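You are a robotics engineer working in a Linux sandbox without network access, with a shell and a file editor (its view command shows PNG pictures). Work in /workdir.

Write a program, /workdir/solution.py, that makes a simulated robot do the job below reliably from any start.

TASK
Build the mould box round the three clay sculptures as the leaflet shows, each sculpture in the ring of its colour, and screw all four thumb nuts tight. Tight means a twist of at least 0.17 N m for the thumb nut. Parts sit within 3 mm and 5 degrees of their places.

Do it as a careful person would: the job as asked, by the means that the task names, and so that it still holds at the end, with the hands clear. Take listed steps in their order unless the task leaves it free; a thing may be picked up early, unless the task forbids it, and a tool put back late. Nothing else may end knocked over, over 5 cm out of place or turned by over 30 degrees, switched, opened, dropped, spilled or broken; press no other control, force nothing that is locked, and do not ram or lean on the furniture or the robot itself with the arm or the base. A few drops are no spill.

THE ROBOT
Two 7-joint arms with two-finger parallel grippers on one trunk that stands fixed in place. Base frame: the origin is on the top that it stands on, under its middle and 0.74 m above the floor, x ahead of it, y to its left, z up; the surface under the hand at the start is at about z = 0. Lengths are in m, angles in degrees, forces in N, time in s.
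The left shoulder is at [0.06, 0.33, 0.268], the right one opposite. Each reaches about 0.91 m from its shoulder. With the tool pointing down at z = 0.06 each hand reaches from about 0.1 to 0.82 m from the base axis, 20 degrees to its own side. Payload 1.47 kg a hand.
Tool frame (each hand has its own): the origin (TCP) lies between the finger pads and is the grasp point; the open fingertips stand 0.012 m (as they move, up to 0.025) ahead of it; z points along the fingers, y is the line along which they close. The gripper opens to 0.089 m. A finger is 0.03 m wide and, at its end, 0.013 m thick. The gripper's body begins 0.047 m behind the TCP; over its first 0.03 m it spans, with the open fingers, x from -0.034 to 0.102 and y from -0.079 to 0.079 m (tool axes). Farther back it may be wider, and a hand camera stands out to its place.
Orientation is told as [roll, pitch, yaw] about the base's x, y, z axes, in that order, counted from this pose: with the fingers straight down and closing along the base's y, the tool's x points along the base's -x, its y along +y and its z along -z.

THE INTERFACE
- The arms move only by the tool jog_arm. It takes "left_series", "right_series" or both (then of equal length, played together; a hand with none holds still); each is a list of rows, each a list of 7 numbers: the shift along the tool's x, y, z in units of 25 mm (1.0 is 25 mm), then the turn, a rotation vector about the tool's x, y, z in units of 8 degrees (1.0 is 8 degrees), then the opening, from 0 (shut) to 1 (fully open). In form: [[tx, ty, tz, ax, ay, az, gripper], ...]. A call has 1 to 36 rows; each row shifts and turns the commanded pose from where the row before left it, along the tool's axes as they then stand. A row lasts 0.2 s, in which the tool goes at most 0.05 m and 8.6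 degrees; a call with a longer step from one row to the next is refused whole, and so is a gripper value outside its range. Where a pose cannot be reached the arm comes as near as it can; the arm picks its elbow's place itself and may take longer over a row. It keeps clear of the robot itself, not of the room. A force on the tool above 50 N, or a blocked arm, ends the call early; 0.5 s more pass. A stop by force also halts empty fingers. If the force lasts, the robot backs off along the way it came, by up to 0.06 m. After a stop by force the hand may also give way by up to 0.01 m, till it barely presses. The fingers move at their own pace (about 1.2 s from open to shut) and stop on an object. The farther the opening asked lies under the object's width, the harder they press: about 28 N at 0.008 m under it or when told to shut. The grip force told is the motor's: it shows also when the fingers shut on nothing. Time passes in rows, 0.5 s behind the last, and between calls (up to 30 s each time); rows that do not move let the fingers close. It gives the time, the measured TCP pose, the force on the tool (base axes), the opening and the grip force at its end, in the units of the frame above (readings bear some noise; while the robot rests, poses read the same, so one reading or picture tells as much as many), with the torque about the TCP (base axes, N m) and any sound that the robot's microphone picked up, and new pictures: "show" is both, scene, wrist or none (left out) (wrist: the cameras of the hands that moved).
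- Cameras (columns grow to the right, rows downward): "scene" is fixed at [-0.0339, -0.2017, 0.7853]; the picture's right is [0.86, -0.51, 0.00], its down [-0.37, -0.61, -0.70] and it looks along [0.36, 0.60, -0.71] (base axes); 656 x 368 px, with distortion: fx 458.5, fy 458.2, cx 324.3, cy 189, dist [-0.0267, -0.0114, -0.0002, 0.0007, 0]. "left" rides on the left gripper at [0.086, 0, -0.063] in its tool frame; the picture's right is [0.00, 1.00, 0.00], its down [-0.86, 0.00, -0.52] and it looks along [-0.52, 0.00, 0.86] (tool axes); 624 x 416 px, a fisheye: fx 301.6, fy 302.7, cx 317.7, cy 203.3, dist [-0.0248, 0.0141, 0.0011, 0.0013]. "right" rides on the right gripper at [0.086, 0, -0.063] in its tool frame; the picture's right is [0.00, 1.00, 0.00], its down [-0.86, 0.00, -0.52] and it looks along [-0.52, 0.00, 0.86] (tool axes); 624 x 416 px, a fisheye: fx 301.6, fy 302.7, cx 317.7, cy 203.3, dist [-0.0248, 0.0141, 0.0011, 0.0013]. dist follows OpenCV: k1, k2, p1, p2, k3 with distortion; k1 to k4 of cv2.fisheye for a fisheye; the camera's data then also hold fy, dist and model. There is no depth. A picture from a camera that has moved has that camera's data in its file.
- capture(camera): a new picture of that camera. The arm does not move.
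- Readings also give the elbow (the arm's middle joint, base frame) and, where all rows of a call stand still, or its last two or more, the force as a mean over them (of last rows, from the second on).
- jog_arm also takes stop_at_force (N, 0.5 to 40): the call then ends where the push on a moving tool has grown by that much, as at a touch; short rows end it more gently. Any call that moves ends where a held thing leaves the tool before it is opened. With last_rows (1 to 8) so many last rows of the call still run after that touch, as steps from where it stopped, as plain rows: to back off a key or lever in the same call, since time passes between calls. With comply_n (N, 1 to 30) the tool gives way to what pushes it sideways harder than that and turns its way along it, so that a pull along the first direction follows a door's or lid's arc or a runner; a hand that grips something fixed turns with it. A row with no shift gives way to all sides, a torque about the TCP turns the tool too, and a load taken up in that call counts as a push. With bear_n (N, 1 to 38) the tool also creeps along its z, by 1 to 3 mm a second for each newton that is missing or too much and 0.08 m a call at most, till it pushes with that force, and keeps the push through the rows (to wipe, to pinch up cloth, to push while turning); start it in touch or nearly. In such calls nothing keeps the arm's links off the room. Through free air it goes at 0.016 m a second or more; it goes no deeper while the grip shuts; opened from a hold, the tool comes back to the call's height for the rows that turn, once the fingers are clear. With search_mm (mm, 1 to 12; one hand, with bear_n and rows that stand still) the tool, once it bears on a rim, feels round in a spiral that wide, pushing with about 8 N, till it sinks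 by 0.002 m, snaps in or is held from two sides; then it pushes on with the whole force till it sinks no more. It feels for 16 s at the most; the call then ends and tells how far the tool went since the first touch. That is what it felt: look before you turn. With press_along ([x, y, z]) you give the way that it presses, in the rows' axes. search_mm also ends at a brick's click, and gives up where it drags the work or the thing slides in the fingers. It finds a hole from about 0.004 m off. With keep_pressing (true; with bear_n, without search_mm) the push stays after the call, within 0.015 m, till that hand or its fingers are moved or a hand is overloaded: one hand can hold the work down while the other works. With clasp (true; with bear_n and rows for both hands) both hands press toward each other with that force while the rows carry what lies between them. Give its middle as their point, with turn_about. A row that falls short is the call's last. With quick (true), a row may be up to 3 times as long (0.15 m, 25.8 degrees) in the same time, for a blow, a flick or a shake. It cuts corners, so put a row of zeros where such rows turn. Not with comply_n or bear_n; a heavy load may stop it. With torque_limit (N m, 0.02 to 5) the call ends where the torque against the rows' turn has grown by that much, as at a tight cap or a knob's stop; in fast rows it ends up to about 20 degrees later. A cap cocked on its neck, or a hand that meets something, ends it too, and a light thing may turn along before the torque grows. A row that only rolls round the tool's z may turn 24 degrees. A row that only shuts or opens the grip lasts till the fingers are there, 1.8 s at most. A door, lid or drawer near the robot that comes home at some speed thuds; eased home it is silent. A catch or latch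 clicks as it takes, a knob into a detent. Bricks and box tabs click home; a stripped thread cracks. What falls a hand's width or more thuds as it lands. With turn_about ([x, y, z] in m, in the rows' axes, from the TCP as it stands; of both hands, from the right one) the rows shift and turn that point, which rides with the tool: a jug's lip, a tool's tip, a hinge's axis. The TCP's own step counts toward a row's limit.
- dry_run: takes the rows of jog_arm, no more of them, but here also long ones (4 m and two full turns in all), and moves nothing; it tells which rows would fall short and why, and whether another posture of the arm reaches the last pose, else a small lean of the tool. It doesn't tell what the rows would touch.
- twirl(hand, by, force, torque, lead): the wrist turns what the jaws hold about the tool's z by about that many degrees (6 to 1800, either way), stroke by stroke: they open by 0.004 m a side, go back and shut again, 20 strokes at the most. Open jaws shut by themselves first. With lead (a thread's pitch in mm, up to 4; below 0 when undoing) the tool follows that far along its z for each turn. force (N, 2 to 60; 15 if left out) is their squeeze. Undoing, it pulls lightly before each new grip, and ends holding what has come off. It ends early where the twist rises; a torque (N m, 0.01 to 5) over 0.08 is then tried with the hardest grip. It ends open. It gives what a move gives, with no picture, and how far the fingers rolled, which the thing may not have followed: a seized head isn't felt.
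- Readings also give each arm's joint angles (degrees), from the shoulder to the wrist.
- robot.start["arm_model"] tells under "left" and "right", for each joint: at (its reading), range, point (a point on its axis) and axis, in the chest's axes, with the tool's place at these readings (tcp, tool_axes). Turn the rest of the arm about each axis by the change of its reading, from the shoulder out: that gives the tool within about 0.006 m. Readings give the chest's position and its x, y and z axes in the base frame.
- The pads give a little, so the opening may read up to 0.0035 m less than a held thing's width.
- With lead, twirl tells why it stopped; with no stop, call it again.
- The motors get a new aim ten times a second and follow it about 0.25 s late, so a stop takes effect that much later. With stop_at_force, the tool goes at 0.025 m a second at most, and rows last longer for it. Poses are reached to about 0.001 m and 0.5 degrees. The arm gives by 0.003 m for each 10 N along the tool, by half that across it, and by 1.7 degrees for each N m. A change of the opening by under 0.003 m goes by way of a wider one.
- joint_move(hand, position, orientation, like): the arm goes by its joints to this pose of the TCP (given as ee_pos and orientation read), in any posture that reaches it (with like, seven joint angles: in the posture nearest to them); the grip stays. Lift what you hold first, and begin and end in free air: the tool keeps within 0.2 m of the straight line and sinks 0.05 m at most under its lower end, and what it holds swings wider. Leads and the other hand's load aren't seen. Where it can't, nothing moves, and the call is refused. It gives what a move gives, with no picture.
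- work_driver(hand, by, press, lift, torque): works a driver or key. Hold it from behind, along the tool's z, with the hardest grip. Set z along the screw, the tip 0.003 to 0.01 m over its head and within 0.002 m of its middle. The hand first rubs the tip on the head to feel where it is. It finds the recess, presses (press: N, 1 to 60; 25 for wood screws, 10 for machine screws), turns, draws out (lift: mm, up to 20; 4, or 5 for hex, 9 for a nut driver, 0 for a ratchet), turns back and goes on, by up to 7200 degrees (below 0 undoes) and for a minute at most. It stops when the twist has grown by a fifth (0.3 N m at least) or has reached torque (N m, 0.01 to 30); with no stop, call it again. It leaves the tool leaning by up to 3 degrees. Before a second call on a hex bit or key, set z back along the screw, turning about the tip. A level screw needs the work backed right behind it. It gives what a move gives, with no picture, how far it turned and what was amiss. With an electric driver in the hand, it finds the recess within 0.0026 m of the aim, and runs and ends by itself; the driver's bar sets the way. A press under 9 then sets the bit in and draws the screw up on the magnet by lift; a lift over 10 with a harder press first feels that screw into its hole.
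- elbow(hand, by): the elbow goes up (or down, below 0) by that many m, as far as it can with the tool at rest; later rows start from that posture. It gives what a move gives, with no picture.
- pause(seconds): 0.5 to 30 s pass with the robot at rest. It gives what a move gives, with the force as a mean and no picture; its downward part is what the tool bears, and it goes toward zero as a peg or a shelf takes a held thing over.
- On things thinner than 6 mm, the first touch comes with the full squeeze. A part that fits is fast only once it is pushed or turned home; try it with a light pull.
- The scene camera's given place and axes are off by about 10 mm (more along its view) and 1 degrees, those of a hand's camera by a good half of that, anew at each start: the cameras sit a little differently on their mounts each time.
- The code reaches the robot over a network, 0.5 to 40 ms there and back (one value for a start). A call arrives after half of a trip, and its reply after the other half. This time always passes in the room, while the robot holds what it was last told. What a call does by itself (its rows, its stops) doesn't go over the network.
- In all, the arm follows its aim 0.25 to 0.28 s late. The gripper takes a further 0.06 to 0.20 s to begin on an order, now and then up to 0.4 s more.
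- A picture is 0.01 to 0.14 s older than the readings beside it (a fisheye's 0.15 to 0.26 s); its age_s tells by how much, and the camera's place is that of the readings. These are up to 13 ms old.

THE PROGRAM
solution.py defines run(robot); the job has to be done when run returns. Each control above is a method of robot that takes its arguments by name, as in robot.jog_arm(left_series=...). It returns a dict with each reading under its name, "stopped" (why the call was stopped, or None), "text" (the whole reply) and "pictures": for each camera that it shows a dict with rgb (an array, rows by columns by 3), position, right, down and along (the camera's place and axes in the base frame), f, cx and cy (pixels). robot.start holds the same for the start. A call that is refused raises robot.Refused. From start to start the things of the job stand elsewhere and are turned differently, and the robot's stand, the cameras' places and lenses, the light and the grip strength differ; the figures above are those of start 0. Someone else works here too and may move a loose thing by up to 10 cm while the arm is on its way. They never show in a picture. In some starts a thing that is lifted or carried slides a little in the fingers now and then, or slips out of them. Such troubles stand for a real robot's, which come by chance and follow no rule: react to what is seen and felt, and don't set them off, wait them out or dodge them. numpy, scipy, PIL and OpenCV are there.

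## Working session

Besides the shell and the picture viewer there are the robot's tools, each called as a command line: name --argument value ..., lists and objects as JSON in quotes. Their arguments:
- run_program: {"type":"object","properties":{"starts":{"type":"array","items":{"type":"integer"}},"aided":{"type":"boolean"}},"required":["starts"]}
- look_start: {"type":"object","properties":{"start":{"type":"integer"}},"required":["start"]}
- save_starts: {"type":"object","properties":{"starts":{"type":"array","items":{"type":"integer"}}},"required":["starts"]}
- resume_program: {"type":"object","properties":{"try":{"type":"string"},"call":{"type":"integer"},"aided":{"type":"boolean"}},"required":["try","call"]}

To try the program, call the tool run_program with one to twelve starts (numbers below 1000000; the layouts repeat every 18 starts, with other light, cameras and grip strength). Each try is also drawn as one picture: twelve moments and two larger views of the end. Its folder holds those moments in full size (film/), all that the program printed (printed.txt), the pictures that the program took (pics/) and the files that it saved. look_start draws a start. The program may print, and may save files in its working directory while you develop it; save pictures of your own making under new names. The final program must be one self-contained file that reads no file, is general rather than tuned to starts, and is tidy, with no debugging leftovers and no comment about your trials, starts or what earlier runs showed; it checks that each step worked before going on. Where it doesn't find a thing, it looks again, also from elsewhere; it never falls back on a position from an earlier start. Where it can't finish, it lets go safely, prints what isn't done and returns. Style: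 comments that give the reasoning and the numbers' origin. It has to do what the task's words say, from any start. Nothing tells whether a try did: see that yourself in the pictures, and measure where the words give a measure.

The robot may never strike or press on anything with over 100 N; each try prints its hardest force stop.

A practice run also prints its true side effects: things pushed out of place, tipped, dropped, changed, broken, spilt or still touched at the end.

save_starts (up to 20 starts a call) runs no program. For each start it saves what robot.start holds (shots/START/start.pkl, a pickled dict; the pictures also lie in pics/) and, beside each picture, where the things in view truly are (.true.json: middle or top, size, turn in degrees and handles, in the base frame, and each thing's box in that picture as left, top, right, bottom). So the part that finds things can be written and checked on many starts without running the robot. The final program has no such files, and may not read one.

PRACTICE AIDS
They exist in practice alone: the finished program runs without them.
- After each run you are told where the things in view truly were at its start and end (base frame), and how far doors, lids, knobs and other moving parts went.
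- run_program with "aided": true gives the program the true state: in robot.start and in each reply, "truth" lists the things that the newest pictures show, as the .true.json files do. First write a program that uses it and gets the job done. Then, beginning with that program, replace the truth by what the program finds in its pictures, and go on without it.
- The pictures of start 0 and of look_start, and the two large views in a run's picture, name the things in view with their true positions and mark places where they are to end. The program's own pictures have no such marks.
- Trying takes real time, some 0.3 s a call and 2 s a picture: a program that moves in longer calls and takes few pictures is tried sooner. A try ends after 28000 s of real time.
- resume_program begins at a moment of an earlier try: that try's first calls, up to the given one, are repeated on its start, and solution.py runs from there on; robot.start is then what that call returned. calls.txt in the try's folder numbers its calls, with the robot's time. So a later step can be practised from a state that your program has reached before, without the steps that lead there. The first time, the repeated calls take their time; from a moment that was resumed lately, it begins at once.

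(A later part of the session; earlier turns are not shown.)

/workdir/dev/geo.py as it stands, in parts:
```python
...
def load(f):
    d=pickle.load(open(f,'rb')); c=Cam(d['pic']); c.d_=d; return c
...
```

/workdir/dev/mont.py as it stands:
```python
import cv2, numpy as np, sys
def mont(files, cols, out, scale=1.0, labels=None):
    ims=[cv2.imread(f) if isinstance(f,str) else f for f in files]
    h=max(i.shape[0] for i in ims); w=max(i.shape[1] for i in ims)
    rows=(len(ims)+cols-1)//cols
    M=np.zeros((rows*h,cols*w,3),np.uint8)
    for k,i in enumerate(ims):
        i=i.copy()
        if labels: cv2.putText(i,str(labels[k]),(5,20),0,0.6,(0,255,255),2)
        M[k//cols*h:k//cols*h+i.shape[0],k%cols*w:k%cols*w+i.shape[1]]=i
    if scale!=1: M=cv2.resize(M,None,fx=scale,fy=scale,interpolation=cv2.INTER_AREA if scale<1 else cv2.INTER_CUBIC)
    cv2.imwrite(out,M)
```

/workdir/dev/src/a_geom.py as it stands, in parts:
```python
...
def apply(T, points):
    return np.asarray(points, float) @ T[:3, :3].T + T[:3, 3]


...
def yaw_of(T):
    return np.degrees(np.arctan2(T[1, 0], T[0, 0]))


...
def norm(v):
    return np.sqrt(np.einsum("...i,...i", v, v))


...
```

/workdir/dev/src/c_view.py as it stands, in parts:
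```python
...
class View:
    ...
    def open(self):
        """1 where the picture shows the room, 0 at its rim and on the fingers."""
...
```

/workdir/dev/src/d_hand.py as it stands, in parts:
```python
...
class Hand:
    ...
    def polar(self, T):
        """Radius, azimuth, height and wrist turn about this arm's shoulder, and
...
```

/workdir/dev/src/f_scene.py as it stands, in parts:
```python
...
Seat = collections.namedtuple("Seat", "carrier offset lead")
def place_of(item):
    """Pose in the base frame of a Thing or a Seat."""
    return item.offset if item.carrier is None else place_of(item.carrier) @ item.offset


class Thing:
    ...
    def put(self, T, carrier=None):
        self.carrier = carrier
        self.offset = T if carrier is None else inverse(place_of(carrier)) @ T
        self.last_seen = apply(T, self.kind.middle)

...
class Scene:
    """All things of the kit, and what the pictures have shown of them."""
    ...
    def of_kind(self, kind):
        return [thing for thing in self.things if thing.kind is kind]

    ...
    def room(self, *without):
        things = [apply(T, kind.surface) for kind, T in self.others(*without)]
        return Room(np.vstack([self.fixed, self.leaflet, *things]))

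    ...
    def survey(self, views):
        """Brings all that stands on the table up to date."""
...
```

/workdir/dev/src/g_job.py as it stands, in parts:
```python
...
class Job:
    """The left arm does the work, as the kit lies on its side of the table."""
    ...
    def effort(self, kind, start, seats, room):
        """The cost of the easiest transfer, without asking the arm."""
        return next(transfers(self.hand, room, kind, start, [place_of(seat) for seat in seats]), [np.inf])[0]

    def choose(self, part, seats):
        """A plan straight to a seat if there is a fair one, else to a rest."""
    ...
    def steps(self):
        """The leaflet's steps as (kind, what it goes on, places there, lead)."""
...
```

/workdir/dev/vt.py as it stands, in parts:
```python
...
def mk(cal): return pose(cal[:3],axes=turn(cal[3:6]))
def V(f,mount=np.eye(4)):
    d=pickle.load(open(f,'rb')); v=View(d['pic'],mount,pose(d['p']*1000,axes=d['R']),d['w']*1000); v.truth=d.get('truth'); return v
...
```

```bash
cd /workdir; cat dev/src/f_scene.py dev/spy.py
```

```text
# ---------------------------------------------------------------- what is where

GOOD_SUPPORT = 0.45        # right fits agree at 0.55 or more, wrong ones at under 0.4

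# A place for a part, on a carrier or on the table. It first meets a peg, rod,
# groove or hole `lead` above it.
Seat = collections.namedtuple("Seat", "carrier offset lead")


def place_of(item):
    """Pose in the base frame of a Thing or a Seat."""
    return item.offset if item.carrier is None else place_of(item.carrier) @ item.offset


class Thing:
    """A part or a stand. It moves with its carrier, if it has one; its offset
    is None while its place is not known."""

    def __init__(self, kind, carrier=None, offset=None):
        self.kind, self.carrier, self.offset = kind, carrier, offset
        self.last_seen = None

    @property
    def known(self):
        return self.offset is not None and (self.carrier is None or self.carrier.known)

    def put(self, T, carrier=None):
        self.carrier = carrier
        self.offset = T if carrier is None else inverse(place_of(carrier)) @ T
        self.last_seen = apply(T, self.kind.middle)

    def lose(self):
        if self.known:
            self.last_seen = apply(place_of(self), self.kind.middle)
        self.carrier = self.offset = None


class Scene:
    """All things of the kit, and what the pictures have shown of them."""

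    def __init__(self, columns):
        self.base, self.tray, self.rack, self.trestle = (Thing(kind) for kind in (BASE, TRAY, RACK, TRESTLE))
        stands = [self.tray, self.rack, self.trestle]
        self.things = [self.base, *stands, Thing(ACORN), Thing(PUMPKIN), Thing(COTTAGE)]
        self.things += [Thing(kind, stand, offset) for stand in stands for kind, offset in stand.kind.holds]
        self.fixed = np.vstack([lathe_surface([(COLUMN_RADIUS, 340)], 1.5) + (*at[:2], 0) for at in columns])
        self.leaflet = np.zeros((0, 3))
        self.views = []

    def of_kind(self, kind):
        return [thing for thing in self.things if thing.kind is kind]

    def group(self, thing):
        return alone(thing.kind) + [(t.kind, t.offset) for t in self.things if t.carrier is thing]

    def others(self, *these):
        """(kind, pose) of what is known, without these things and their riders."""
        return [(t.kind, place_of(t)) for t in self.things if t.known and t not in these and t.carrier not in these]

    def room(self, *without):
        things = [apply(T, kind.surface) for kind, T in self.others(*without)]
        return Room(np.vstack([self.fixed, self.leaflet, *things]))

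    def floor(self):
        """A height at which everything on the table is cleared with room to spare."""
        return max([ROD_TOP] + [apply(T, kind.surface[::5])[:, 2].max() for kind, T in self.others()]) + 16

    def refit(self, views, thing, hiders=(), reaches=(6, 3, 2)):
        """Checks that a thing is about where it was, and sharpens its pose.
        Returns False only if the pictures show that it is not there."""
        if thing.kind.colour:
            # A part has some play on its carrier, so it is fitted by itself.
            group = alone(thing.kind)
            others = [(t.kind, place_of(t)) for t in self.things if t.known and t is not thing]
        else:
            group, others = self.group(thing), self.others(thing)
        found = fit(views, group, place_of(thing), others + list(hiders), (4, 4, 0, 0, 0, 2), reaches)
        if found.points < 20:
            return True
        if found.support >= GOOD_SUPPORT:
            thing.put(found.pose, thing.carrier)
        return found.support >= GOOD_SUPPORT

    def find(self, views, thing):
        """Searches the whole table for an upright thing with its riders."""
        group, others = self.group(thing), self.others(thing)
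        if any(kind.colour for kind, _ in group):
            turns = FRAME.alike if thing.kind in (BASE, TRESTLE) else [np.eye(4)]
            found = best_of(fit(views, group, T @ A, others) for T in Table(views).search(group) for A in turns)
            if found.support >= GOOD_SUPPORT and found.points >= 40:
                thing.put(found.pose)
                return True
        return False

    def survey(self, views):
        """Brings all that stands on the table up to date."""
        self.views = views
        for thing in self.things:
            if thing.carrier is None and not (thing.known and self.refit(views, thing)):
                if not self.find(views, thing) and thing.kind.grasps:
                    thing.lose()
        if self.tray.known and not len(self.leaflet):
            self.leaflet = self.leaflet_slope()

    def leaflet_slope(self):
        """The leaflet is too pale to be found. It leans back by 30 degrees from
        45 mm or more behind the tray's posts, and reaches along to the base."""
        posts = apply(place_of(self.tray), [offset[:3, 3] for kind, offset in TRAY.holds if kind is POST])
        back, along = np.mgrid[0:170:2, -150:350:2].reshape(2, -1)
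        return np.c_[posts[:, 0].max() + 45 + back, posts[:, 1].mean() + along, back * np.tan(np.radians(60))]

    def hunt(self, views, part):
        """Looks for a part that may lie anyhow, first near where it last was."""
        kind, known, room = part.kind, self.others(part), self.room(part)
        near = place_of(self.base)[:3, 3] if part.last_seen is None else part.last_seen
        fits = []
        for middle in sorted(Table(views).lumps(kind, known), key=lambda p: norm(p - near))[:5]:
            floor = np.median(room.height(middle + circle(6, 0)))
            fits.append(fit_anyhow(views, kind, middle, floor, known))
            if fits[-1].support > 0.7:
                break
        found = best_of(fits)
        if found.support >= GOOD_SUPPORT:
            self.lay(part, found.pose)
        return part.known

    def lay(self, part, T):
        """Notes a loose part's pose, in the form that is most nearly upright."""
        if part.kind.period == 0:
            T = shifted(pointing(T[:3, 2]), T[:3, 3])
        part.put(min((T @ A for A in part.kind.same), key=lambda P: round(tilt_of(P) / 30)))

    def free_spots(self, part, room):
        """Bare places on the table with space round them, nearest to the part first."""
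        bare = np.uint8(Table(self.views).layer("bare", 0) > 0.6)
        spots = Table.SPOTS.reshape(-1, 3)
        bare &= (room.height(spots) == 0).reshape(bare.shape)
        space = cv2.distanceTransform(np.pad(bare, 1), cv2.DIST_L2, 3)[1:-1, 1:-1].ravel() * Table.CELL
        wide = np.flatnonzero(space > part.kind.size / 2 + 12)
        chosen = []
        for spot in spots[wide[np.argsort(norm(spots[wide] - part.last_seen) - 3 * np.minimum(space[wide], 70))]]:
            if len(chosen) < 10 and all(norm(spot - other) > 50 for other in chosen):
                chosen.append(spot)
        return chosen

    def rests(self, part, room):
        """Places to put a part down and grip it anew: lists of seats, from
        those where it stands upright to those where it only gets nearer to that."""
        kind = part.kind
        if isinstance(kind, WallKind):
            taken = [t.offset[1, 3] for t in self.things if t.carrier is self.rack and t is not part]
            slots = [(held, T) for held, T in RACK.holds if all(abs(T[1, 3] - y) > 10 for y in taken)]
            on_end = pose((-40, 0, kind.body[:, 0].max()), axes=turn(90 * Y))
            return [[Seat(self.rack, T @ A, SLOT) for held, T in slots if held in (kind, LONG_WALL) for A in kind.same],
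                    [Seat(self.rack, T @ on_end @ A, SLOT) for _, T in slots for A in kind.same
                     if part.carrier is not self.rack]]
        # Funnel, pin and nut stand badly on the table, but well where they came from.
        taken = [t.offset[:3, 3] for t in self.things if t.carrier is self.tray and t is not part]
        rests = [[Seat(self.tray, T @ A, STEM) for held, T in TRAY.holds
                  if held is kind and kind.period == 0 and all(norm(T[:3, 3] - at) > 10 for at in taken)
                  for A in kind.same]]
        spots = self.free_spots(part, room)
        for tilt in (0, 30, 60, 90, 100, 110) if kind.period == 0 else (0,):
            if tilt < tilt_of(place_of(part)) - 30 or (tilt == 0 and kind not in (FUNNEL, PIN)):
                T = pose(axes=turn(tilt * X))
                T = shifted(T, -apply(T, kind.middle) * (1, 1, 0) - apply(T, kind.surface)[:, 2].min() * Z)
                rests.append([Seat(None, pose(spot, yaw) @ T @ A, 0) for spot in spots for yaw in range(0, 360, 30)
                              for A in (kind.same if kind is POST else [np.eye(4)])])
        return rests


import pickle as _pk, time as _time, traceback as _tb
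np.set_printoptions(suppress=True, precision=2, linewidth=220, legacy='1.25')
_log = open('log.txt', 'w'); _looks = open('looks.pkl', 'wb')
def log(*a): print(*a, file=_log, flush=True)
NAMES={'mould box base':BASE,'clay cottage':COTTAGE,'clay pumpkin':PUMPKIN,'clay acorn':ACORN,'corner post':POST,'short wall':SHORT_WALL,'long wall':LONG_WALL,'clamp frame':FRAME,'pouring funnel':FUNNEL,'depth pin':PIN,'thumb nut':NUT}
class Spy:
    def __init__(s, robot): s.r = robot; s.start = robot.start; s.Refused = robot.Refused; s.n = 0; s.truth = None; s.clock = 0
    def __getattr__(s, name):
        f = getattr(s.r, name)
        def call(**k):
            r = f(**k); s.n += 1
            if name == 'capture': s.truth = r.get('truth'); s.pic = r['pictures'][k['camera']]; log(f'  #{s.n} capture')
            elif name == 'dry_run':
                if 'every row' not in r['text']: log(f'  #{s.n} dry', r['text'][:230].replace('\n', ' | '))
            else:
                side = k.get('hand') or ('right' if 'right_series' in k else 'left'); s.clock = r['clock']
                o = ' '.join((f'{a[0].upper()}{len(b)}' if a.endswith('series') else f'{a[:6]}={b}') for a, b in k.items() if a != 'press_along')
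                g = lambda key: np.array(r[side + '_' + key])
                log(f'  #{s.n} {r["clock"]:.0f}s {name[:5]} {o} p{(g("ee_pos")*1000).round(1)} o{g("orientation")} F{np.array(r.get(side+"_mean force", g("ft_force"))).round(1)} T{g("wrist_torque")[2]} w{g("gripper_width")*1000:.1f}',
                    ('STOP ' + r['stopped'].split('; the comm')[0].replace('the force on the tool changed by as much as was asked','force').replace('stopped in ','').replace('(left hand)','')) if r['stopped'] else '',
                    {a: b for a, b in r.items() if a not in ('stopped', 'text', 'clock', 'pictures', 'truth', 'chest position', 'chest axes', 'stops so far') and a.split('_', 1)[-1] not in ('ee_pos', 'orientation', 'ft_force', 'wrist_torque', 'gripper_width', 'gripper_force', 'joint angles', 'elbow', 'mean force') and 'joints allow' not in a and not a.startswith('stopped in')} or '')
            return r
        return call
SPY = None; JOB = None
def desc(kind, T):
    P = apply(T, kind.surface); mid = apply(T, (kind.surface.min(0) + kind.surface.max(0)) / 2)
    s = f'{kind.name} {mid.round(1)} yaw {yaw_of(T):.1f} tilt {tilt_of(T):.1f}'
    ts = [t for t in SPY.truth or [] if NAMES.get(t['name']) is kind]
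    if ts:
        t = min(ts, key=lambda t: norm(np.array(t['centre']) * 1000 - mid)); e = mid - np.array(t['centre']) * 1000
        s += f' | err {e.round(1)} yaw {t["yaw"]} tilt {t["tilt"]}' if kind is not NUT or norm(e) < 20 else ''
    return s
def wrapm(cls, name, after=None, before=None):
    f = getattr(cls, name)
    def g(self, *a, **k):
        if before: before(self, *a, **k)
        r = f(self, *a, **k)
        if after: after(r, self, *a, **k)
        return r
    setattr(cls, name, g)
_fit = fit; LAST = []
def fit(*a, **k):
    r = _fit(*a, **k); LAST.append(r); del LAST[:-8]; return r
def _looked(v, hand):
    v.n = SPY.n
    _pk.dump(dict(n=SPY.n, tool=v.tool, opening=v.opening, mount=hand.mount, truth=SPY.truth, things=[(t.kind.name, place_of(t) if t.known else None, t.carrier.kind.name if t.carrier else None) for t in JOB.scene.things]), _looks); _looks.flush()
wrapm(Hand, 'look', _looked)
sup = lambda f: f'{f.support:.2f}/{f.points}'
wrapm(Scene, 'refit', lambda r, s, views, t, *a, **k: log('refit', r, sup(LAST[-1]), desc(t.kind, LAST[-1].pose)))
wrapm(Scene, 'find', lambda r, s, views, t: log('find', r, [sup(f) for f in LAST[-4:]], desc(t.kind, place_of(t)) if r else t.kind.name))
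wrapm(Scene, 'hunt', lambda r, s, views, t: log('HUNT', r, [sup(f) for f in LAST[-4:]], desc(t.kind, place_of(t)) if r else [(x['centre'], x['tilt']) for x in SPY.truth or [] if NAMES.get(x['name']) is t.kind]))
wrapm(Job, 'confirm', lambda r, j, views, p, seat, **k: log('confirm', r, sup(LAST[-1]), 'off', (apply(LAST[-1].pose, p.kind.middle) - apply(place_of(seat), p.kind.middle)).round(1), desc(p.kind, place_of(seat))))
def _held(r, j, p, held, seat):
    d = r @ inverse(held); log('held', [sup(f) for f in LAST[-4:]], 'moved', (r[:3, 3] - held[:3, 3]).round(1), turn_vector(d[:3, :3]).round(1), desc(p.kind, j.hand.pose @ r))
wrapm(Job, 'see_held', _held)
wrapm(Job, 'choose', lambda r, j, p, seats: log(f'PLAN {p.kind.name} cost {r.cost:.1f}', 'goal' if any(r.seat is s for s in seats) else f'REST tilt {tilt_of(place_of(r.seat)):.0f}', j.hand.polar(place_of(p) @ r.grasp.tool).round(), j.hand.polar(place_of(r.seat) @ r.grasp.tool).round()))
wrapm(Job, 'insert', lambda r, j, p, held, seat: log('INSERTED', p.kind.name, r, (apply(j.hand.pose @ held, p.kind.middle) - apply(place_of(seat), p.kind.middle)).round(1)))
wrapm(Job, 'prepare', lambda r, j: log('mount', j.hand.mount[:3, 3], turn_vector(j.hand.mount[:3, :3])))
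wrapm(Job, 'stroke_ends', lambda r, j: log('stroke ends', r))
wrapm(Job, 'fit_part', lambda r, j, p, seats: log(f'DONE {p.kind.name} {SPY.clock:.0f}s cpu {_time.process_time():.0f}'))
wrapm(Setback, '__init__', lambda r, e, *a: log('SETBACK', *a))
wrapm(Job, '__init__', lambda r, j, robot: globals().update(JOB=j))
_run = run
def run(robot):
    global SPY
    SPY = Spy(robot)
    try: _run(SPY)
    except Exception: log(_tb.format_exc()); print(_tb.format_exc()[-400:])
```

```bash
cd /workdir; cat dev/src/g_job.py
```

```text
# ---------------------------------------------------------------- the job

SEATED = 1.5               # mm that a part may seem to be above its seat
TIGHT = 0.25               # N m; 0.17 is asked, and the reading is good to 0.03
NUT_WIDTH, NUT_OPENING = 24.5, 36.0
MOST_SETBACKS = 8          # in one step of the leaflet

Plan = collections.namedtuple("Plan", "cost grasp seat")


class Job:
    """The left arm does the work, as the kit lies on its side of the table."""

    def __init__(self, robot):
        self.robot, readings = robot, dict(robot.start)
        self.hand, self.idle = Hand(robot, "left", readings), Hand(robot, "right", readings)
        self.scene = Scene([self.hand.shoulder, self.idle.shoulder, (0, 0)])

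    # ------------------------------------------------------------ looking

    def look_at(self, point, height, twist):
        """A picture from `height` above the table with the point well clear
        of the fingers, or None if the arm cannot get there."""
        hand, floor = self.hand, self.scene.floor()
        T = hand.upright((point[0], point[1], height + CAMERA_PLACE[2]), twist)
        T = shifted(T, (0.3 * height - CAMERA_PLACE[0]) * T[:3, 0])
        if not hand.can_follow(hand.way(hand.aim, T, floor, coarse=4)):
            return None
        hand.asked = FULL_OPENING
        hand.go(hand.way(hand.aim, T, floor), still=4)
        return hand.look()

    def overview(self, attempt):
        """Pictures of the whole working area from high up, each attempt with
        the hand turned another way."""
        hand, twist = self.hand, (-180, -100, -260)[attempt % 3]
        azimuths = (55, 5, -45) if hand.polar(hand.aim)[1] > 5 else (-45, 5, 55)
        views = [self.look_at(hand.shoulder + turn(a * Z) @ (380, 0, 0), 340, twist) for a in azimuths]
        return [view for view in views if view]

    def look_round(self, point):
        """Close pictures of a point from four sides."""
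        twists = (-60, -140, -220, -300) if self.hand.twist > -180 else (-300, -220, -140, -60)
        views = [self.look_at(point, self.scene.floor() + 90, twist) for twist in twists]
        return [view for view in views if view]

    def prepare(self):
        """Gets the idle arm out of the way, calibrates the camera and finds the kit."""
        idle, views = self.idle, []
        idle.follow(idle.way(idle.aim, idle.from_polar(np.array([330, -45, 350, -90, 0, 0, 0])), 200))
        for attempt in range(3):
            views += self.overview(attempt)
            # Uncalibrated pictures disagree by some pixels, so one is fitted at a time.
            found = best_of(fit([view], alone(BASE), T @ A, (), (10, 10, 10, 1, 1, 5), (12, 8, 4, 2))
                            for T in Table(views).search(alone(BASE), 3) for A in BASE.alike for view in views)
            if found.support < 0.6:
                continue
            views += self.look_round(found.pose[:3, 3])
            self.hand.mount, found = calibrate(views, pose(found.pose[:3, 3] * (1, 1, 0), yaw_of(found.pose)))
            if found.support >= 0.6:
                self.scene.base.put(found.pose)
                self.scene.survey(views)
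                return
        raise Setback("the base was not found")

    def look_again(self, part, seats, attempt):
        """After a setback: sees what has moved, and where the part is. Returns
        its seat if it is there after all."""
        scene = self.scene
        views = self.overview(attempt)
        scene.survey(views)
        if part.known or scene.hunt(views, part) or part.last_seen is not None:
            views += self.look_round(apply(place_of(part), part.kind.middle) if part.known else part.last_seen)
            scene.survey(views)
        if part.known and part.carrier in (scene.tray, scene.rack, scene.trestle) and scene.refit(views, part):
            return None
        part.lose()
        for seat in seats[::len(part.kind.same)]:
            if self.confirm(views, part, seat):
                return seat
        if not scene.hunt(views, part):
            raise Setback(f"the {part.kind.name} was not found")
        return None

    def confirm(self, views, part, seat, blind=False):
        """Whether the pictures show the part in its seat; `blind` is the answer
        if they show too little of it."""
        kind, home = part.kind, place_of(seat)
        found = fit(views, alone(kind), home, self.scene.others(part), (3, 3, 3, 2, 2, 2), (7, 4, 2))
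        off = apply(found.pose, kind.middle) - apply(home, kind.middle)
        if kind is NUT:
            off[2] -= np.clip(off[2], -THREAD, 0)
        if found.points < 20:
            there, off = blind, np.zeros(3)
        else:
            there = found.support >= 0.35 and norm(off) < 2.5
        if there:
            part.put(home, seat.carrier)
        return there

    # ------------------------------------------------------------ planning

    def plan(self, part, seats, room, worst=np.inf, helps=lambda seat: True):
        """The easiest grasp that takes the part to one of the seats and that
        the arm can follow all the way, or None."""
        hand, start, floor = self.hand, place_of(part), self.scene.floor()
        targets, refused, judged = [place_of(seat) for seat in seats], [], {}
        for cost, grasp, i in transfers(hand, room, part.kind, start, targets) if seats else ():
            if cost > worst or len(refused) > 14 or len(judged) > 60:
                break
            pick, place = start @ grasp.tool, targets[i] @ grasp.tool
            if any(np.abs(T[:3, :3] - bad[:3, :3]).max() < 0.2 and norm(T[:3, 3] - bad[:3, 3]) < 20
                   for T in (pick, place) for bad in refused):
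                continue
            if i not in judged:
                judged[i] = helps(seats[i])
            if not judged[i]:
                continue
            load = apply(inverse(grasp.tool), part.kind.surface[::7])
            there, on = hand.way(hand.aim, pick, floor, coarse=4), hand.way(pick, place, floor, load, coarse=4)
            if hand.can_follow(there + on):
                return Plan(cost, grasp, seats[i])
            refused.append(place if hand.can_follow(there) else pick)
        return None

    def effort(self, kind, start, seats, room):
        """The cost of the easiest transfer, without asking the arm."""
        return next(transfers(self.hand, room, kind, start, [place_of(seat) for seat in seats]), [np.inf])[0]

    def choose(self, part, seats):
        """A plan straight to a seat if there is a fair one, else to a rest."""
        kind, room, fair = part.kind, self.scene.room(part), 24

        def helps(rest):
            T = place_of(rest)
            if 20 < tilt_of(T) < 160:
                return True
            elsewhere = norm(apply(T, kind.middle) - apply(place_of(part), kind.middle)) > 10
            return elsewhere and self.effort(kind, T, seats, room) < fair

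        plan = self.plan(part, seats, room, fair)
        for rests in [] if plan else self.scene.rests(part, room):
            plan = plan or self.plan(part, rests, room, helps=helps)
        plan = plan or self.plan(part, seats, room)
        if not plan:
            raise Setback(f"no way was found to grip the {kind.name}")
        return plan

    # ------------------------------------------------------------ handling

    def hover(self, part, grasp):
        """Brings the open hand over the part and looks whether it is still there."""
        hand, scene = self.hand, self.scene
        # No loose thing stands higher than 90, wherever it may have been put.
        height = max(95, apply(place_of(part), part.kind.surface)[:, 2].max() + 10)
        hand.asked = grasp.opening
        hand.go(hand.way(hand.aim, raised(place_of(part) @ grasp.tool, height), scene.floor()), still=4)
        views = [hand.look()]
        for thing in (part.carrier, part):
            if thing and not scene.refit(views, thing, reaches=(10, 5, 3, 2)):
                raise Setback(f"the {thing.kind.name} is not where it was")

    def pick(self, part, grasp):
        """Grips the part below the hand. Returns its pose in the tool frame."""
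        hand, pick = self.hand, place_of(part) @ grasp.tool
        if hand.feel(level_with(pick, hand.aim), pick) and hand.pose[2, 3] - pick[2, 3] > 2:
            raise Setback(f"the fingers touched something above the {part.kind.name}")
        hand.settle(pick, within=0.9)
        hand.set_grip(0)
        if abs(hand.opening - grasp.width) > 3.5:
            raise Setback(f"the grip on the {part.kind.name} is {hand.opening:.0f} mm wide")
        # The pads centre and square the part; within their plane it stays as it was.
        off = inverse(hand.pose) @ pick
        return pose(off[:3, 3] * (1, 0, 1), axes=turn(turn_vector(off[:3, :3]) * Y)) @ inverse(grasp.tool)

    def carry(self, part, held, seat):
        """Draws the part off its peg or out of its slot and takes it over the seat."""
        hand, floor = self.hand, self.scene.floor()
        load = apply(held, part.kind.surface[::7])
        if hand.feel(shifted(hand.aim, STEM * Z), force=2 * TOUCH, still=0):
            raise Setback(f"the {part.kind.name} is stuck")
        hand.go(hand.way(hand.aim, raised(place_of(seat) @ inverse(held), floor, load), floor, load), still=4)

    def see_held(self, part, held, seat):
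        """Looks how the part has slid in the fingers and whether the seat has
        moved. Returns the part's pose in the tool frame."""
        hand, kind, scene = self.hand, part.kind, self.scene
        if hand.opening < 2:
            raise Setback("the held thing left the tool")
        views = [hand.look()]
        if seat.carrier and not scene.refit(views, seat.carrier, [(kind, hand.pose @ held)], (4, 3, 2)):
            raise Setback(f"the {seat.carrier.kind.name} is not where it was")
        # Between the pads a part can only turn, or slide, and that mostly down.
        pads = hand.pose @ pose((0, 0, fingertip(hand.opening) - 10))
        spread = (0.8, 0.3, 3, 0.5, 2 if kind is NUT else 4, 0.5)
        slips = np.array([(0, 0, 0, 0, 0, 0), (0, 0, 4, 0, 0, 0), (0, 0, 0, 0, 5, 0), (0, 0, 0, 0, -5, 0)])
        starts = [nudged(hand.pose @ held, slip, pads[:3, :3], pads[:3, 3]) for slip in slips]
        fits = [fit(views, alone(kind), T, scene.others(part), spread, (8, 5, 3, 2), pads) for T in starts]
        found = fits[0] if fits[0].support > best_of(fits).support - 0.1 else best_of(fits)
        return inverse(hand.pose) @ found.pose if found.support > 0.35 else held

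    def insert(self, part, held, seat):
        """Lowers the held part into its seat, by sight and then by touch."""
        hand, middle = self.hand, part.kind.middle

        def gap():
            return apply(hand.pose @ held, middle)[2] - apply(place_of(seat), middle)[2]

        def push(force=TOUCH):
            hand.feel(shifted(hand.aim, -(gap() + 4) * Z), force=force, still=2)
            return gap() < (SEATED if seat.lead else 6)

        for attempt in range(4):
            held = self.see_held(part, held, seat)
            if attempt and gap() < seat.lead - 3:
                # It is in, and as far as it goes unless a firmer push helps.
                return gap() < SEATED or push() or push(2 * TOUCH)
            above = shifted(place_of(seat) @ inverse(held), (seat.lead + 5) * Z)
            high = max(above, hand.aim, key=lambda T: T[2, 3])
            if not hand.feel(level_with(hand.aim, high), level_with(above, high), above):
                hand.settle(above, held[:3, 3])
                if push():
                    return True
            if attempt and abs(gap() - seat.lead) < 3:
                hand.follow([hand.aim], still=2, bear_n=6, search_mm=4, press_along=(-hand.aim[2, :3]).tolist())
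                if push():
                    return True
        raise Setback(f"the {part.kind.name} does not go into its place")

    def withdraw(self, opening):
        """Lets go and rises clear of everything."""
        hand = self.hand
        hand.set_grip(opening)
        off = straight(hand.aim, shifted(hand.aim, 20 * Z), 10)
        clear = max(raised(hand.aim, self.scene.floor()), off[-1], key=lambda T: T[2, 3])
        hand.follow(off + straight(off[-1], clear), still=3)

    def put_back(self, part, held, origin, grasp):
        """Returns a part that is still held to where it came from."""
        hand = self.hand
        if abs(hand.opening - grasp.width) < 3.5:
            try:
                self.carry(part, held, origin)
                self.insert(part, held, origin)
                part.put(place_of(origin), origin.carrier)
            except Setback:
                hand.follow(straight(hand.aim, shifted(hand.aim, -hand.aim[2, 3] * Z), 10), stop_at_force=3)
        part.last_seen = hand.pose[:3, 3]

    def transfer(self, part, seats):
        """Takes the part to a seat or, failing that, to a rest. Returns which."""
        for _ in range(3):
            plan, planned = self.choose(part, seats), place_of(part)
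            self.hover(part, plan.grasp)
            if norm(place_of(part)[:3, 3] - planned[:3, 3]) < 5:
                break
        origin, held = Seat(part.carrier, part.offset, STEM if part.carrier else 0), None
        try:
            held = self.pick(part, plan.grasp)
            part.lose()
            self.carry(part, held, plan.seat)
            self.insert(part, held, plan.seat)
            part.put(place_of(plan.seat), plan.seat.carrier)
        except Setback:
            if held is not None:
                self.put_back(part, held, origin, plan.grasp)
            raise
        finally:
            self.withdraw(plan.grasp.opening)
        if not self.confirm([self.hand.look()], part, plan.seat, blind=True):
            part.lose()
            raise Setback(f"the {part.kind.name} does not sit as it should")
        return plan.seat

    # ------------------------------------------------------------ screwing

    def stroke_ends(self):
        """The twists between which the upright hand can roll where it is."""
        hand = self.hand
        return [next((twist for twist in np.linspace(most, hand.twist, 11)
                      if hand.can_follow(hand.rolling(twist, 20))), hand.twist) for most in (-30, -330)]

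    def run_down(self):
        """Turns the nut between the fingers clockwise, in long strokes, till it bears."""
        hand, turned = self.hand, 0
        first, last = self.stroke_ends()
        needed = 360 * THREAD / PITCH
        while first - last > 45 and turned < needed + 900:
            if hand.twist - last < 45:
                hand.set_grip(NUT_OPENING)
                hand.go(hand.rolling(first, 23.9))
            hand.set_grip(0)
            if abs(hand.opening - NUT_WIDTH) > 3.5:
                raise Setback("the thumb nut is not between the fingers")
            # A light push starts the thread. Fast strokes stop late, so the last turn is slower.
            options = {"bear_n": 3} if turned < 200 else {}
            turned += hand.twist - last
            if hand.follow(hand.rolling(last, 23.9 if turned < needed - 360 else 10), torque_limit=0.12, **options):
                return

    def tighten(self, nut):
        hand = self.hand
        # The fingers keep their height, and still cover the nut when it is down.
        grip = place_of(nut)[:3, 3] + fingertip(NUT_WIDTH) * Z
        twist = next((t for t in (-180, -150, -210, -120, -240, -90, -270) if hand.can_follow(
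            hand.way(hand.aim, hand.upright(grip, t), self.scene.floor(), coarse=4))), None)
        if twist is None:
            raise Setback("the thumb nut is out of reach of the upright hand")
        grip, hand.asked = hand.upright(grip, twist), NUT_OPENING + 4
        try:
            hand.go(hand.way(hand.aim, shifted(grip, 20 * Z), self.scene.floor()))
            if hand.feel(grip):
                raise Setback("the fingers touched something above the thumb nut")
            hand.settle(grip)
            self.run_down()
            for _ in range(4):
                reply = hand.note(self.robot.twirl(hand=hand.side, by=1080, force=20, torque=TIGHT, lead=PITCH))
                hand.aim, stopped = hand.pose, reply["stopped"] or ""
                if stopped:
                    break
        finally:
            self.withdraw(NUT_OPENING + 4)
        if "twist" not in stopped and "too hard" not in stopped:
            raise Setback(f"the thumb nut did not get tight ({stopped})")

    # ------------------------------------------------------------ the leaflet's steps

    def fit_part(self, part, seats):
        """Gets the part into one of the seats, whatever happens on the way."""
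        unsure = not part.known
        for attempt in range(MOST_SETBACKS):
            try:
                seat = self.look_again(part, seats, attempt - 1) if unsure else None
                seat, unsure = seat or self.transfer(part, seats), False
                if any(seat is goal for goal in seats):
                    if part.kind is NUT:
                        self.tighten(part)
                    return seat
            except Setback as setback:
                print(f"{part.kind.name}: {setback}")
                unsure = True
        raise Setback(f"the {part.kind.name} could not be fitted")

    def fill(self, kind, carrier, places, lead):
        """Puts a part of this kind in each of the places, the easiest first."""
        waiting = self.scene.of_kind(kind)
        seats = [Seat(carrier, T @ A, lead) for T in places for A in kind.same]
        while waiting:
            part = min(waiting, key=lambda p: self.effort(kind, place_of(p), seats, self.scene.room(p)) if p.known else np.inf)
            taken = apply(self.fit_part(part, seats).offset, kind.middle)
            waiting.remove(part)
            seats = [seat for seat in seats if norm(apply(seat.offset, kind.middle) - taken) > 10]

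    def steps(self):
        """The leaflet's steps as (kind, what it goes on, places there, lead)."""
        base, frame = self.scene.base, self.scene.of_kind(FRAME)[0]
        sculptures = ((ACORN, "brown"), (PUMPKIN, "orange"), (COTTAGE, "red"))
        return [*((kind, base, [pose((*RINGS[ring][0], PLATE_TOP))], PEG_HEIGHT) for kind, ring in sculptures),
                (POST, base, [pose((*rod, PLATE_TOP), yaw) for rod, yaw in RODS.items()], ROD_TOP - PLATE_TOP),
                (SHORT_WALL, base, [pose((x, 0, PLATE_TOP), 90) for x in (-78, 78)], POST_TOP - PLATE_TOP),
                (LONG_WALL, base, [pose((0, y, PLATE_TOP)) for y in (-52, 52)], POST_TOP - PLATE_TOP),
                (FRAME, base, [pose((0, 0, POST_TOP))], ROD_TOP - POST_TOP),
                (NUT, base, [pose((*rod, FRAME_TOP + THREAD)) for rod in RODS], ROD_TOP - FRAME_TOP - THREAD),
                (FUNNEL, frame, [pose((*FUNNEL_HOLE, 8 - STEM))], STEM),
                (PIN, frame, [pose((*PIN_HOLE, 8 - STEM))], STEM)]


def run(robot):
    job = Job(robot)
    steps = job.steps()
    try:
        job.prepare()
        while steps:
            job.fill(*steps[0])
            del steps[0]
        print("The mould box is built.")
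    except (Setback, robot.Refused) as trouble:
        print(f"Stopped, as {trouble}. Not done: {', '.join(step[0].name for step in steps)}.")
```

```bash
cd /workdir/dev; cat vt.py; echo ----; cat t4.py; echo ----; cat t2.py; ls ../runs/006_start1 | head -30
```

```text
import pickle,json,glob,time
for f in sorted(glob.glob('/workdir/dev/src/*.py')): exec(compile(open(f).read(),f,'exec'))
from mont import mont
np.set_printoptions(suppress=True,precision=2,linewidth=200)
def mk(cal): return pose(cal[:3],axes=turn(cal[3:6]))
def V(f,mount=np.eye(4)):
    d=pickle.load(open(f,'rb')); v=View(d['pic'],mount,pose(d['p']*1000,axes=d['R']),d['w']*1000); v.truth=d.get('truth'); return v
def draw(v,items,scale=2,crop=None):
    im=cv2.resize(np.clip(255*(v.rgb[...,::-1]/255)**0.75,0,255).astype(np.uint8),None,fx=scale,fy=scale,interpolation=cv2.INTER_CUBIC)
    for group,T,*bl in items:
        hid=bl[0] if bl else []
        for kind,off in group:
            W=T@off
            for cue,pts,out in kind.features(apply(inverse(W),v.eye),3*v.pixel_size(W[:3,3])):
                P=apply(W,pts); c=v.clear(P,list(hid)+[(k,T@o) for k,o in group if o is not off])
                if not c.any(): continue
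                seen,across,found=v.measure(cue,P[c],out[c]@W[:3,:3].T,2.5); uv=v.project(P[c]); r=abs(((uv-seen)*across).sum(1))
                for p,f,rr in zip(uv,found,r):
                    cv2.circle(im,tuple(((p+.5)*scale-.5).round().astype(int)),1,(0,255,0) if f and rr<1.2 else (0,200,255) if f else (0,0,255),-1)
    if crop is not None:
        c=((v.project(np.array(crop[0],float))+.5)*scale).astype(int); h=crop[1]*scale; im=np.pad(im,((h,h),(h,h),(0,0)))[max(c[1],0):max(c[1],0)+2*h,max(c[0],0):max(c[0],0)+2*h]
    return np.ascontiguousarray(im[::-1,::-1])
----
from vt import *
from t2 import world
import cProfile,pstats
M=mk(np.array([-5.6,3.4,-1.6,.42,.38,.2])); d='../runs/006_start1/'
vs=[V(d+f'cal{i}.pkl',M) for i in (0,6,11,14,17,18)]
th=world(1)
def go():
  tb=Table(vs); items=[]
  for name,g,z in [('base',alone(BASE),0),('tray',[(TRAY,np.eye(4))]+TRAY.holds,0),('rack',[(RACK,np.eye(4))]+RACK.holds,0),('trestle',[(TRESTLE,np.eye(4))]+TRESTLE.holds,0)]+[(k.name,alone(k),0) for k in (ACORN,PUMPKIN,COTTAGE)]:
    t=time.time(); c=tb.search(g); t1=time.time()-t
    fs=[fit(vs,g,T) for T in c]; b=best_of(fs); items.append((g,b.pose))
    print(name,f'{t1:.1f} {time.time()-t-t1:.1f}',[(f.pose[:2,3].round(1).tolist(),round(yaw_of(f.pose)),round(float(f.support),2),int(f.points)) for f in fs])
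  return items
pr=cProfile.Profile(); items=pr.runcall(go); pstats.Stats(pr).sort_stats('tottime').print_stats(5)
print([(k.name[:5],T[:2,3].tolist()) for k,T in th[1:4]])
mont([draw(v,items,1.5) for v in vs[2:]],2,'../v/a.png')
----
from vt import *
NAMES={'mould box base':BASE,'clay cottage':COTTAGE,'clay pumpkin':PUMPKIN,'clay acorn':ACORN,'corner post':POST,'short wall':SHORT_WALL,'long wall':LONG_WALL,'clamp frame':FRAME,'pouring funnel':FUNNEL,'depth pin':PIN,'thumb nut':NUT}
def world(s):
    th=[]
    for t in json.load(open(f'/workdir/shots/{s}/pics/000_scene.true.json'))['things']:
        T=pose(np.r_[t['centre'][:2],t['foot_top_z'][0]]*1000,t['yaw'])
        for k in range(4 if t['name']=='thumb nut' else 1): th.append([NAMES[t['name']],T@pose((57*k,0,0))])
    return th
if __name__=='__main__':
  for s in range(18):
    rd=pickle.load(open(f'/workdir/shots/{s}/start.pkl','rb')); H=Hand(None,'left',rd); th=world(s); B=th[0][1]
    fixed=np.vstack([lathe_surface([(72,0),(72,340)],3)[::1]+(x,y,0) for x,y in ((60,330),(60,-330),(0,0))]); fixed=fixed[fixed[:,2]>339]
    spin=lambda at:[B@pose(at,a) for a in range(0,360,15)]
    jobs=[(ACORN,spin((42,22,14))),(PUMPKIN,spin((16,-20,14))),(COTTAGE,spin((-38,2,14)))]+[(POST,[B@pose((*r,14),a)]) for r,a in zip(RODS,(180,-90,0,90))]
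    jobs+=[(SHORT_WALL,[B@pose((x,0,14),a) for a in (90,-90)]) for x in (-78,78)]+[(LONG_WALL,[B@pose((0,y,14),a) for a in (0,180)]) for y in (52,-52)]+[(FRAME,[B@pose((0,0,94))])]+[(NUT,spin((*r,102))) for r in RODS]+[(FUNNEL,spin((52,-26,82))),(PIN,spin((-52,26,82)))]
    done=[]; out=[]; t0=time.time()
    for kind,targets in jobs:
        i=[i for i,t in enumerate(th) if t[0] is kind and i not in done][0]
        room=Room(np.vstack([fixed]+[apply(t[1],t[0].surface) for j,t in enumerate(th) if j!=i]))
        p=next(transfers(H,room,kind,th[i][1],targets),None); done.append(i)
        if p is None: out.append(kind.name[:4]+':NONE'); th[i][1]=targets[0]; continue
        l=angle_between(-Z,(th[i][1]@p[1].tool)[:3,2]); th[i][1]=targets[p[2]]
        if p[0]>4 or l>1: out.append(f'{kind.name[:8]}:{p[0]:.0f}/{l:.0f}')
    print(s,f'{time.time()-t0:.1f}s',*out)
cal0.pkl
cal1.pkl
cal10.pkl
cal11.pkl
cal12.pkl
cal13.pkl
cal14.pkl
cal15.pkl
cal16.pkl
cal17.pkl
cal18.pkl
cal19.pkl
cal2.pkl
cal20.pkl
cal3.pkl
cal4.pkl
cal5.pkl
cal6.pkl
cal7.pkl
cal8.pkl
cal9.pkl
calls.txt
film
film.png
log.txt
pics
printed.txt
solution.py
```

```bash
cd /workdir/dev; timeout 300 python3 t4.py 2>&1 | tail -30; cat > t6.py <<'E'
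from vt import *
from t2 import world
# smoke test: whole job against a fake robot is too long; here only Scene.survey + choose on stored pictures
M=mk(np.array([-5.6,3.4,-1.6,.42,.38,.2])); d='../runs/006_start1/'
vs=[V(d+f'cal{i}.pkl',M) for i in (0,6,11,14,17,18)]
rd=pickle.load(open('/workdir/shots/1/start.pkl','rb'))
class R:
    start=rd
    def dry_run(s,**k): return {'text':'every row'}
j=Job(R()); t=time.time(); j.scene.survey(vs); print('survey',time.time()-t)
for th in j.scene.things: print(th.kind.name, th.known and (place_of(th)[:3,3],round(yaw_of(place_of(th)))))
for kind,carrier,places,lead in j.steps():
    waiting=j.scene.of_kind(kind); seats=[Seat(carrier,T@A,lead) for T in places for A in kind.same]
    while waiting:
        t=time.time()
        part=min(waiting,key=lambda p:j.effort(kind,place_of(p),seats,j.scene.room(p))); p=j.choose(part,seats)
        print(kind.name,round(p.cost,1),any(p.seat is s for s in seats),j.hand.polar(place_of(part)@p.grasp.tool).round(),j.hand.polar(place_of(p.seat)@p.grasp.tool).round(),round(time.time()-t,1))
        part.put(place_of(p.seat),p.seat.carrier); waiting.remove(part); taken=apply(p.seat.offset,kind.middle)
        seats=[s for s in seats if norm(apply(s.offset,kind.middle)-taken)>10]
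E
timeout 400 python3 t6.py
```

```text
base 2.6 0.6 [([346.8, 432.9], 80, 0.73, 2448), ([342.8, 410.1], 80, 0.38, 2431), ([351.1, 458.2], 80, 0.36, 2444), ([339.2, 388.8], 80, 0.35, 2410)]
tray 2.0 2.3 [([344.4, 197.2], -90, 0.71, 1804), ([344.9, 143.2], -90, 0.47, 1457), ([344.3, 253.0], -92, 0.25, 2276), ([346.2, 310.9], -92, 0.17, 2851)]
rack 0.7 0.7 [([231.6, 696.4], -99, 0.74, 826), ([231.8, 696.6], -100, 0.69, 822), ([231.5, 696.0], -100, 0.75, 825), ([190.3, 703.3], -100, 0.52, 656)]
trestle 0.4 0.6 [([455.8, 671.1], -78, 0.85, 1304), ([460.8, 646.0], -78, 0.31, 1462), ([453.6, 680.9], 102, 0.42, 1251), ([464.3, 630.0], 102, 0.29, 1506)]
acorn 0.2 0.3 [([197.8, 164.1], -1, 0.79, 109), ([283.4, 151.6], -1, 0.12, 148), ([281.7, 231.6], 10, 0.22, 152), ([197.4, 163.9], -19, 0.74, 108)]
pumpkin 0.2 0.3 [([106.8, 207.5], -2, 1.0, 54), ([168.6, 779.4], -2, 0.18, 100), ([141.4, 708.3], -3, 0.22, 63), ([109.7, 745.1], -1, 0.15, 59)]
cottage 0.2 0.4 [([190.6, 288.4], 3, 0.53, 235), ([430.4, 32.2], -2, 0.23, 115), ([441.3, 45.2], 3, 0.14, 124), ([400.3, 57.2], 9, 0.19, 110)]
         1749644 function calls (1749636 primitive calls) in 11.425 seconds

   Ordered by: internal time
   List reduced from 279 to 5 due to restriction <5>

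   ncalls  tottime  percall  cumtime  percall filename:lineno(function)
    16750    3.395    0.000    3.395    0.000 /workdir/dev/src/c_view.py:47(project)
    16865    0.556    0.000    0.817    0.000 /workdir/dev/src/a_geom.py:53(norm)
      914    0.522    0.001    0.522    0.001 {built-in method scipy.fft._pocketfft.pypocketfft.r2c}
        6    0.503    0.084    1.152    0.192 /workdir/dev/src/c_view.py:96(chroma)
    13307    0.412    0.000    0.412    0.000 {Rodrigues}


[('cotta', [192.0, 290.0]), ('pumpk', [108.0, 209.0]), ('acorn', [198.0, 166.0])]
survey 8.909475326538086
base (array([346.75, 432.88,   0.  ]), -100)
tray (array([344.41, 197.18,   0.  ]), -90)
rack (array([231.52, 696.02,   0.  ]), -100)
trestle (array([455.8, 671.1,   0. ]), -78)
acorn (array([197.8, 164.1,   0. ]), -1)
pumpkin (array([106.81, 207.52,   0.  ]), -2)
cottage (array([190.63, 288.35,   0.  ]), 3)
corner post (array([409.43, 275.16,   8.  ]), -90)
corner post (array([409.42, 223.16,   8.  ]), -90)
corner post (array([409.4 , 171.16,   8.  ]), -90)
corner post (array([409.38, 119.16,   8.  ]), -90)
thumb nut (array([346.43, 281.18,   8.  ]), -90)
thumb nut (array([346.42, 224.18,   8.  ]), -90)
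thumb nut (array([346.4 , 167.18,   8.  ]), -90)
thumb nut (array([346.38, 110.18,   8.  ]), -90)
funnel (array([279.92, 231.7 ,  12.  ]), -90)
depth pin (array([279.89, 151.7 ,  12.  ]), -90)
short wall (array([169.39, 706.45,   5.  ]), -100)
short wall (array([210.81, 699.5 ,   5.  ]), -100)
long wall (array([252.23, 692.55,   5.  ]), -100)
long wall (array([293.65, 685.59,   5.  ]), -100)
clamp frame (array([455.8, 671.1,  14. ]), -78)
acorn 11.0 True [ 218.  -51.   31. -206.    3.    7.    0.] [305.  11.  45. -51.  -6.  -5.   0.] 1.0
pumpkin 18.1 True [ 137.  -69.   34. -173.   -2.   15.    0.] [ 283.   18.   48. -223.   10.   11.    0.] 0.7
cottage 13.2 True [ 140.  -17.   42. -159.   -5.   14.    0.] [ 325.   25.   56. -305.   12.   -9.    0.] 0.4
corner post 2.1 True [ 408.  -31.   83. -239.    0.    0.    0.] [ 225.    9.   89. -199.    0.    0.    0.] 0.2
corner post 2.6 True [354.  -9.  83. -81.   0.   0.   0.] [ 312.   37.   89. -137.    0.    0.    0.] 0.2
corner post 3.2 True [ 384.  -24.   83. -246.    0.    0.    0.] [ 325.    3.   89. -103.    0.    0.    0.] 0.2
corner post 5.5 True [366. -17.  83. -73.   7.   2.   0.] [ 389.   26.   89. -216.   -4.   -6.    0.] 0.2
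short wall 0.6 True [ 392.   74.   88. -173.    0.    0.    0.] [ 275.    5.   97. -195.    0.    0.    0.] 0.2
short wall 1.9 True [ 399.   68.   88. -167.    0.    0.    0.] [ 350.   31.   97. -221.    0.    0.    0.] 0.1
long wall 0.8 True [ 410.   62.   88. -162.    0.    0.    0.] [ 261.   25.   97. -125.    0.    0.    0.] 0.2
long wall 1.0 True [ 425.   57.   88. -156.    0.    0.    0.] [ 351.   16.   97. -115.    0.    0.    0.] 0.1
clamp frame 4.4 True [ 478.   44.   41. -122.    0.    0.    0.] [ 261.   25.  121. -125.    0.    0.    0.] 0.2
thumb nut 2.6 True [ 361.  -38.   38. -187.    0.    0.    0.] [ 325.    3.  136. -178.    0.    0.    0.] 2.3
thumb nut 2.7 True [ 330.  -30.   38. -195.    0.    0.    0.] [ 225.    9.  136. -184.    0.    0.    0.] 1.3
thumb nut 2.8 True [ 306.  -20.   35. -175.    0.    0.    0.] [ 391.   26.  133. -186.    0.    0.    0.] 0.7
thumb nut 7.0 True [ 291.  -10.   38. -245.    0.    0.    0.] [ 312.   37.  136. -182.    0.    0.    0.] 0.3
funnel 0.5 True [ 241.  -24.   75. -171.    0.    0.    0.] [ 258.   12.  145. -157.    0.    0.    0.] 0.1
depth pin 2.3 True [ 283.  -39.   62. -171.    0.    0.    0.] [ 354.   25.  132. -185.    0.    0.    0.] 0.2
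```

run_program --starts '[1,3]' --aided true

```text
start 1: the program ran to its end; ended at 386 s after 217 calls; force stops 0; side effects: none; picture: runs/013_start1/film.png
truly, at the start (base frame, m): mould box base middle [0.346, 0.433, 0.057], turned -100.0 degrees; clay cottage middle [0.192, 0.29, 0.028], turned -89.0 degrees; clay pumpkin middle [0.108, 0.209, 0.017], turned -60.0 degrees; clay acorn middle [0.198, 0.166, 0.019], turned -79.0 degrees; corner post middle [0.409, 0.275, 0.048], turned -90.0 degrees; corner post middle [0.409, 0.223, 0.048], turned -90.0 degrees; corner post middle [0.409, 0.171, 0.048], turned -90.0 degrees; corner post middle [0.409, 0.119, 0.048], turned -90.0 degrees; short wall middle [0.17, 0.707, 0.045], turned -100.0 degrees; short wall middle [0.212, 0.699, 0.045], turned -100.0 degrees; long wall middle [0.253, 0.692, 0.045], turned -100.0 degrees; long wall middle [0.294, 0.685, 0.045], turned -100.0 degrees; clamp frame middle [0.456, 0.67, 0.018], turned -78.0 degrees; pouring funnel middle [0.279, 0.232, 0.039], turned -90.0 degrees; depth pin middle [0.279, 0.152, 0.031], turned -90.0 degrees; thumb nut middle [0.346, 0.281, 0.015], turned -90.0 degrees
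truly, at the end (base frame, m): mould box base middle [0.347, 0.432, 0.057], turned -99.0 degrees; clay cottage middle [0.192, 0.29, 0.028], turned -89.0 degrees; clay pumpkin middle [0.108, 0.209, 0.017], turned -60.0 degrees; clay acorn middle [0.39, 0.369, 0.026], turned 56.0 degrees; corner post middle [0.409, 0.275, 0.048], turned -90.0 degrees; corner post middle [0.409, 0.223, 0.048], turned -90.0 degrees; corner post middle [0.409, 0.171, 0.048], turned -90.0 degrees; corner post middle [0.409, 0.119, 0.048], turned -90.0 degrees; short wall middle [0.17, 0.707, 0.045], turned -100.0 degrees; short wall middle [0.212, 0.699, 0.045], turned -100.0 degrees; long wall middle [0.253, 0.692, 0.045], turned -100.0 degrees; long wall middle [0.294, 0.685, 0.045], turned -100.0 degrees; clamp frame middle [0.456, 0.67, 0.018], turned -78.0 degrees; pouring funnel middle [0.279, 0.232, 0.039], turned -90.0 degrees; depth pin middle [0.279, 0.152, 0.031], turned -90.0 degrees; thumb nut middle [0.346, 0.281, 0.015], turned -90.0 degrees
acorn: the acorn does not sit as it should
acorn: the acorn does not go into its place
acorn: no way was found to grip the acorn
acorn: no way was found to grip the acorn
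acorn: no way was found to grip the acorn
acorn: no way was found to grip the acorn
acorn: no way was found to grip the acorn
acorn: no way was found to grip the acorn
Stopped, as the acorn could not be fitted. Not done: acorn, pumpkin, cottage, corner post, short wall, long wall, clamp frame, thumb nut, funnel, depth pin.

start 3: the program ran to its end; ended at 460 s after 256 calls; force stops 0; side effects: none; picture: runs/013_start3/film.png
truly, at the start (base frame, m): mould box base middle [0.292, 0.422, 0.057], turned -87.0 degrees; clay cottage middle [0.151, 0.262, 0.028], turned -56.0 degrees; clay pumpkin middle [0.167, 0.185, 0.017], turned -62.0 degrees; clay acorn middle [0.215, 0.117, 0.019], turned -77.0 degrees; corner post middle [0.413, 0.268, 0.048], turned -90.0 degrees; corner post middle [0.413, 0.216, 0.048], turned -90.0 degrees; corner post middle [0.413, 0.164, 0.048], turned -90.0 degrees; corner post middle [0.413, 0.112, 0.048], turned -90.0 degrees; short wall middle [0.175, 0.644, 0.045], turned -69.0 degrees; short wall middle [0.215, 0.659, 0.045], turned -69.0 degrees; long wall middle [0.254, 0.674, 0.045], turned -69.0 degrees; long wall middle [0.293, 0.689, 0.045], turned -69.0 degrees; clamp frame middle [0.456, 0.671, 0.018], turned -84.0 degrees; pouring funnel middle [0.283, 0.225, 0.039], turned -90.0 degrees; depth pin middle [0.283, 0.145, 0.031], turned -90.0 degrees; thumb nut middle [0.35, 0.274, 0.015], turned -90.0 degrees
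truly, at the end (base frame, m): mould box base middle [0.292, 0.422, 0.057], turned -87.0 degrees; clay cottage middle [0.151, 0.262, 0.028], turned -56.0 degrees; clay pumpkin middle [0.167, 0.185, 0.017], turned -62.0 degrees; clay acorn middle [0.315, 0.381, 0.033], turned -21.0 degrees; corner post middle [0.413, 0.268, 0.048], turned -90.0 degrees; corner post middle [0.413, 0.216, 0.048], turned -90.0 degrees; corner post middle [0.413, 0.164, 0.048], turned -90.0 degrees; corner post middle [0.413, 0.112, 0.048], turned -90.0 degrees; short wall middle [0.175, 0.644, 0.045], turned -69.0 degrees; short wall middle [0.215, 0.659, 0.045], turned -69.0 degrees; long wall middle [0.254, 0.674, 0.045], turned -69.0 degrees; long wall middle [0.293, 0.689, 0.045], turned -69.0 degrees; clamp frame middle [0.456, 0.671, 0.018], turned -84.0 degrees; pouring funnel middle [0.283, 0.225, 0.039], turned -90.0 degrees; depth pin middle [0.283, 0.145, 0.031], turned -90.0 degrees; thumb nut middle [0.35, 0.274, 0.015], turned -90.0 degrees
acorn: the acorn does not sit as it should
acorn: no way was found to grip the acorn
acorn: no way was found to grip the acorn
acorn: no way was found to grip the acorn
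acorn: no way was found to grip the acorn
acorn: the acorn does not sit as it should
acorn: the acorn does not sit as it should
acorn: the acorn does not go into its place
Stopped, as the acorn could not be fitted. Not done: acorn, pumpkin, cottage, corner post, short wall, long wall, clamp frame, thumb nut, funnel, depth pin.
```

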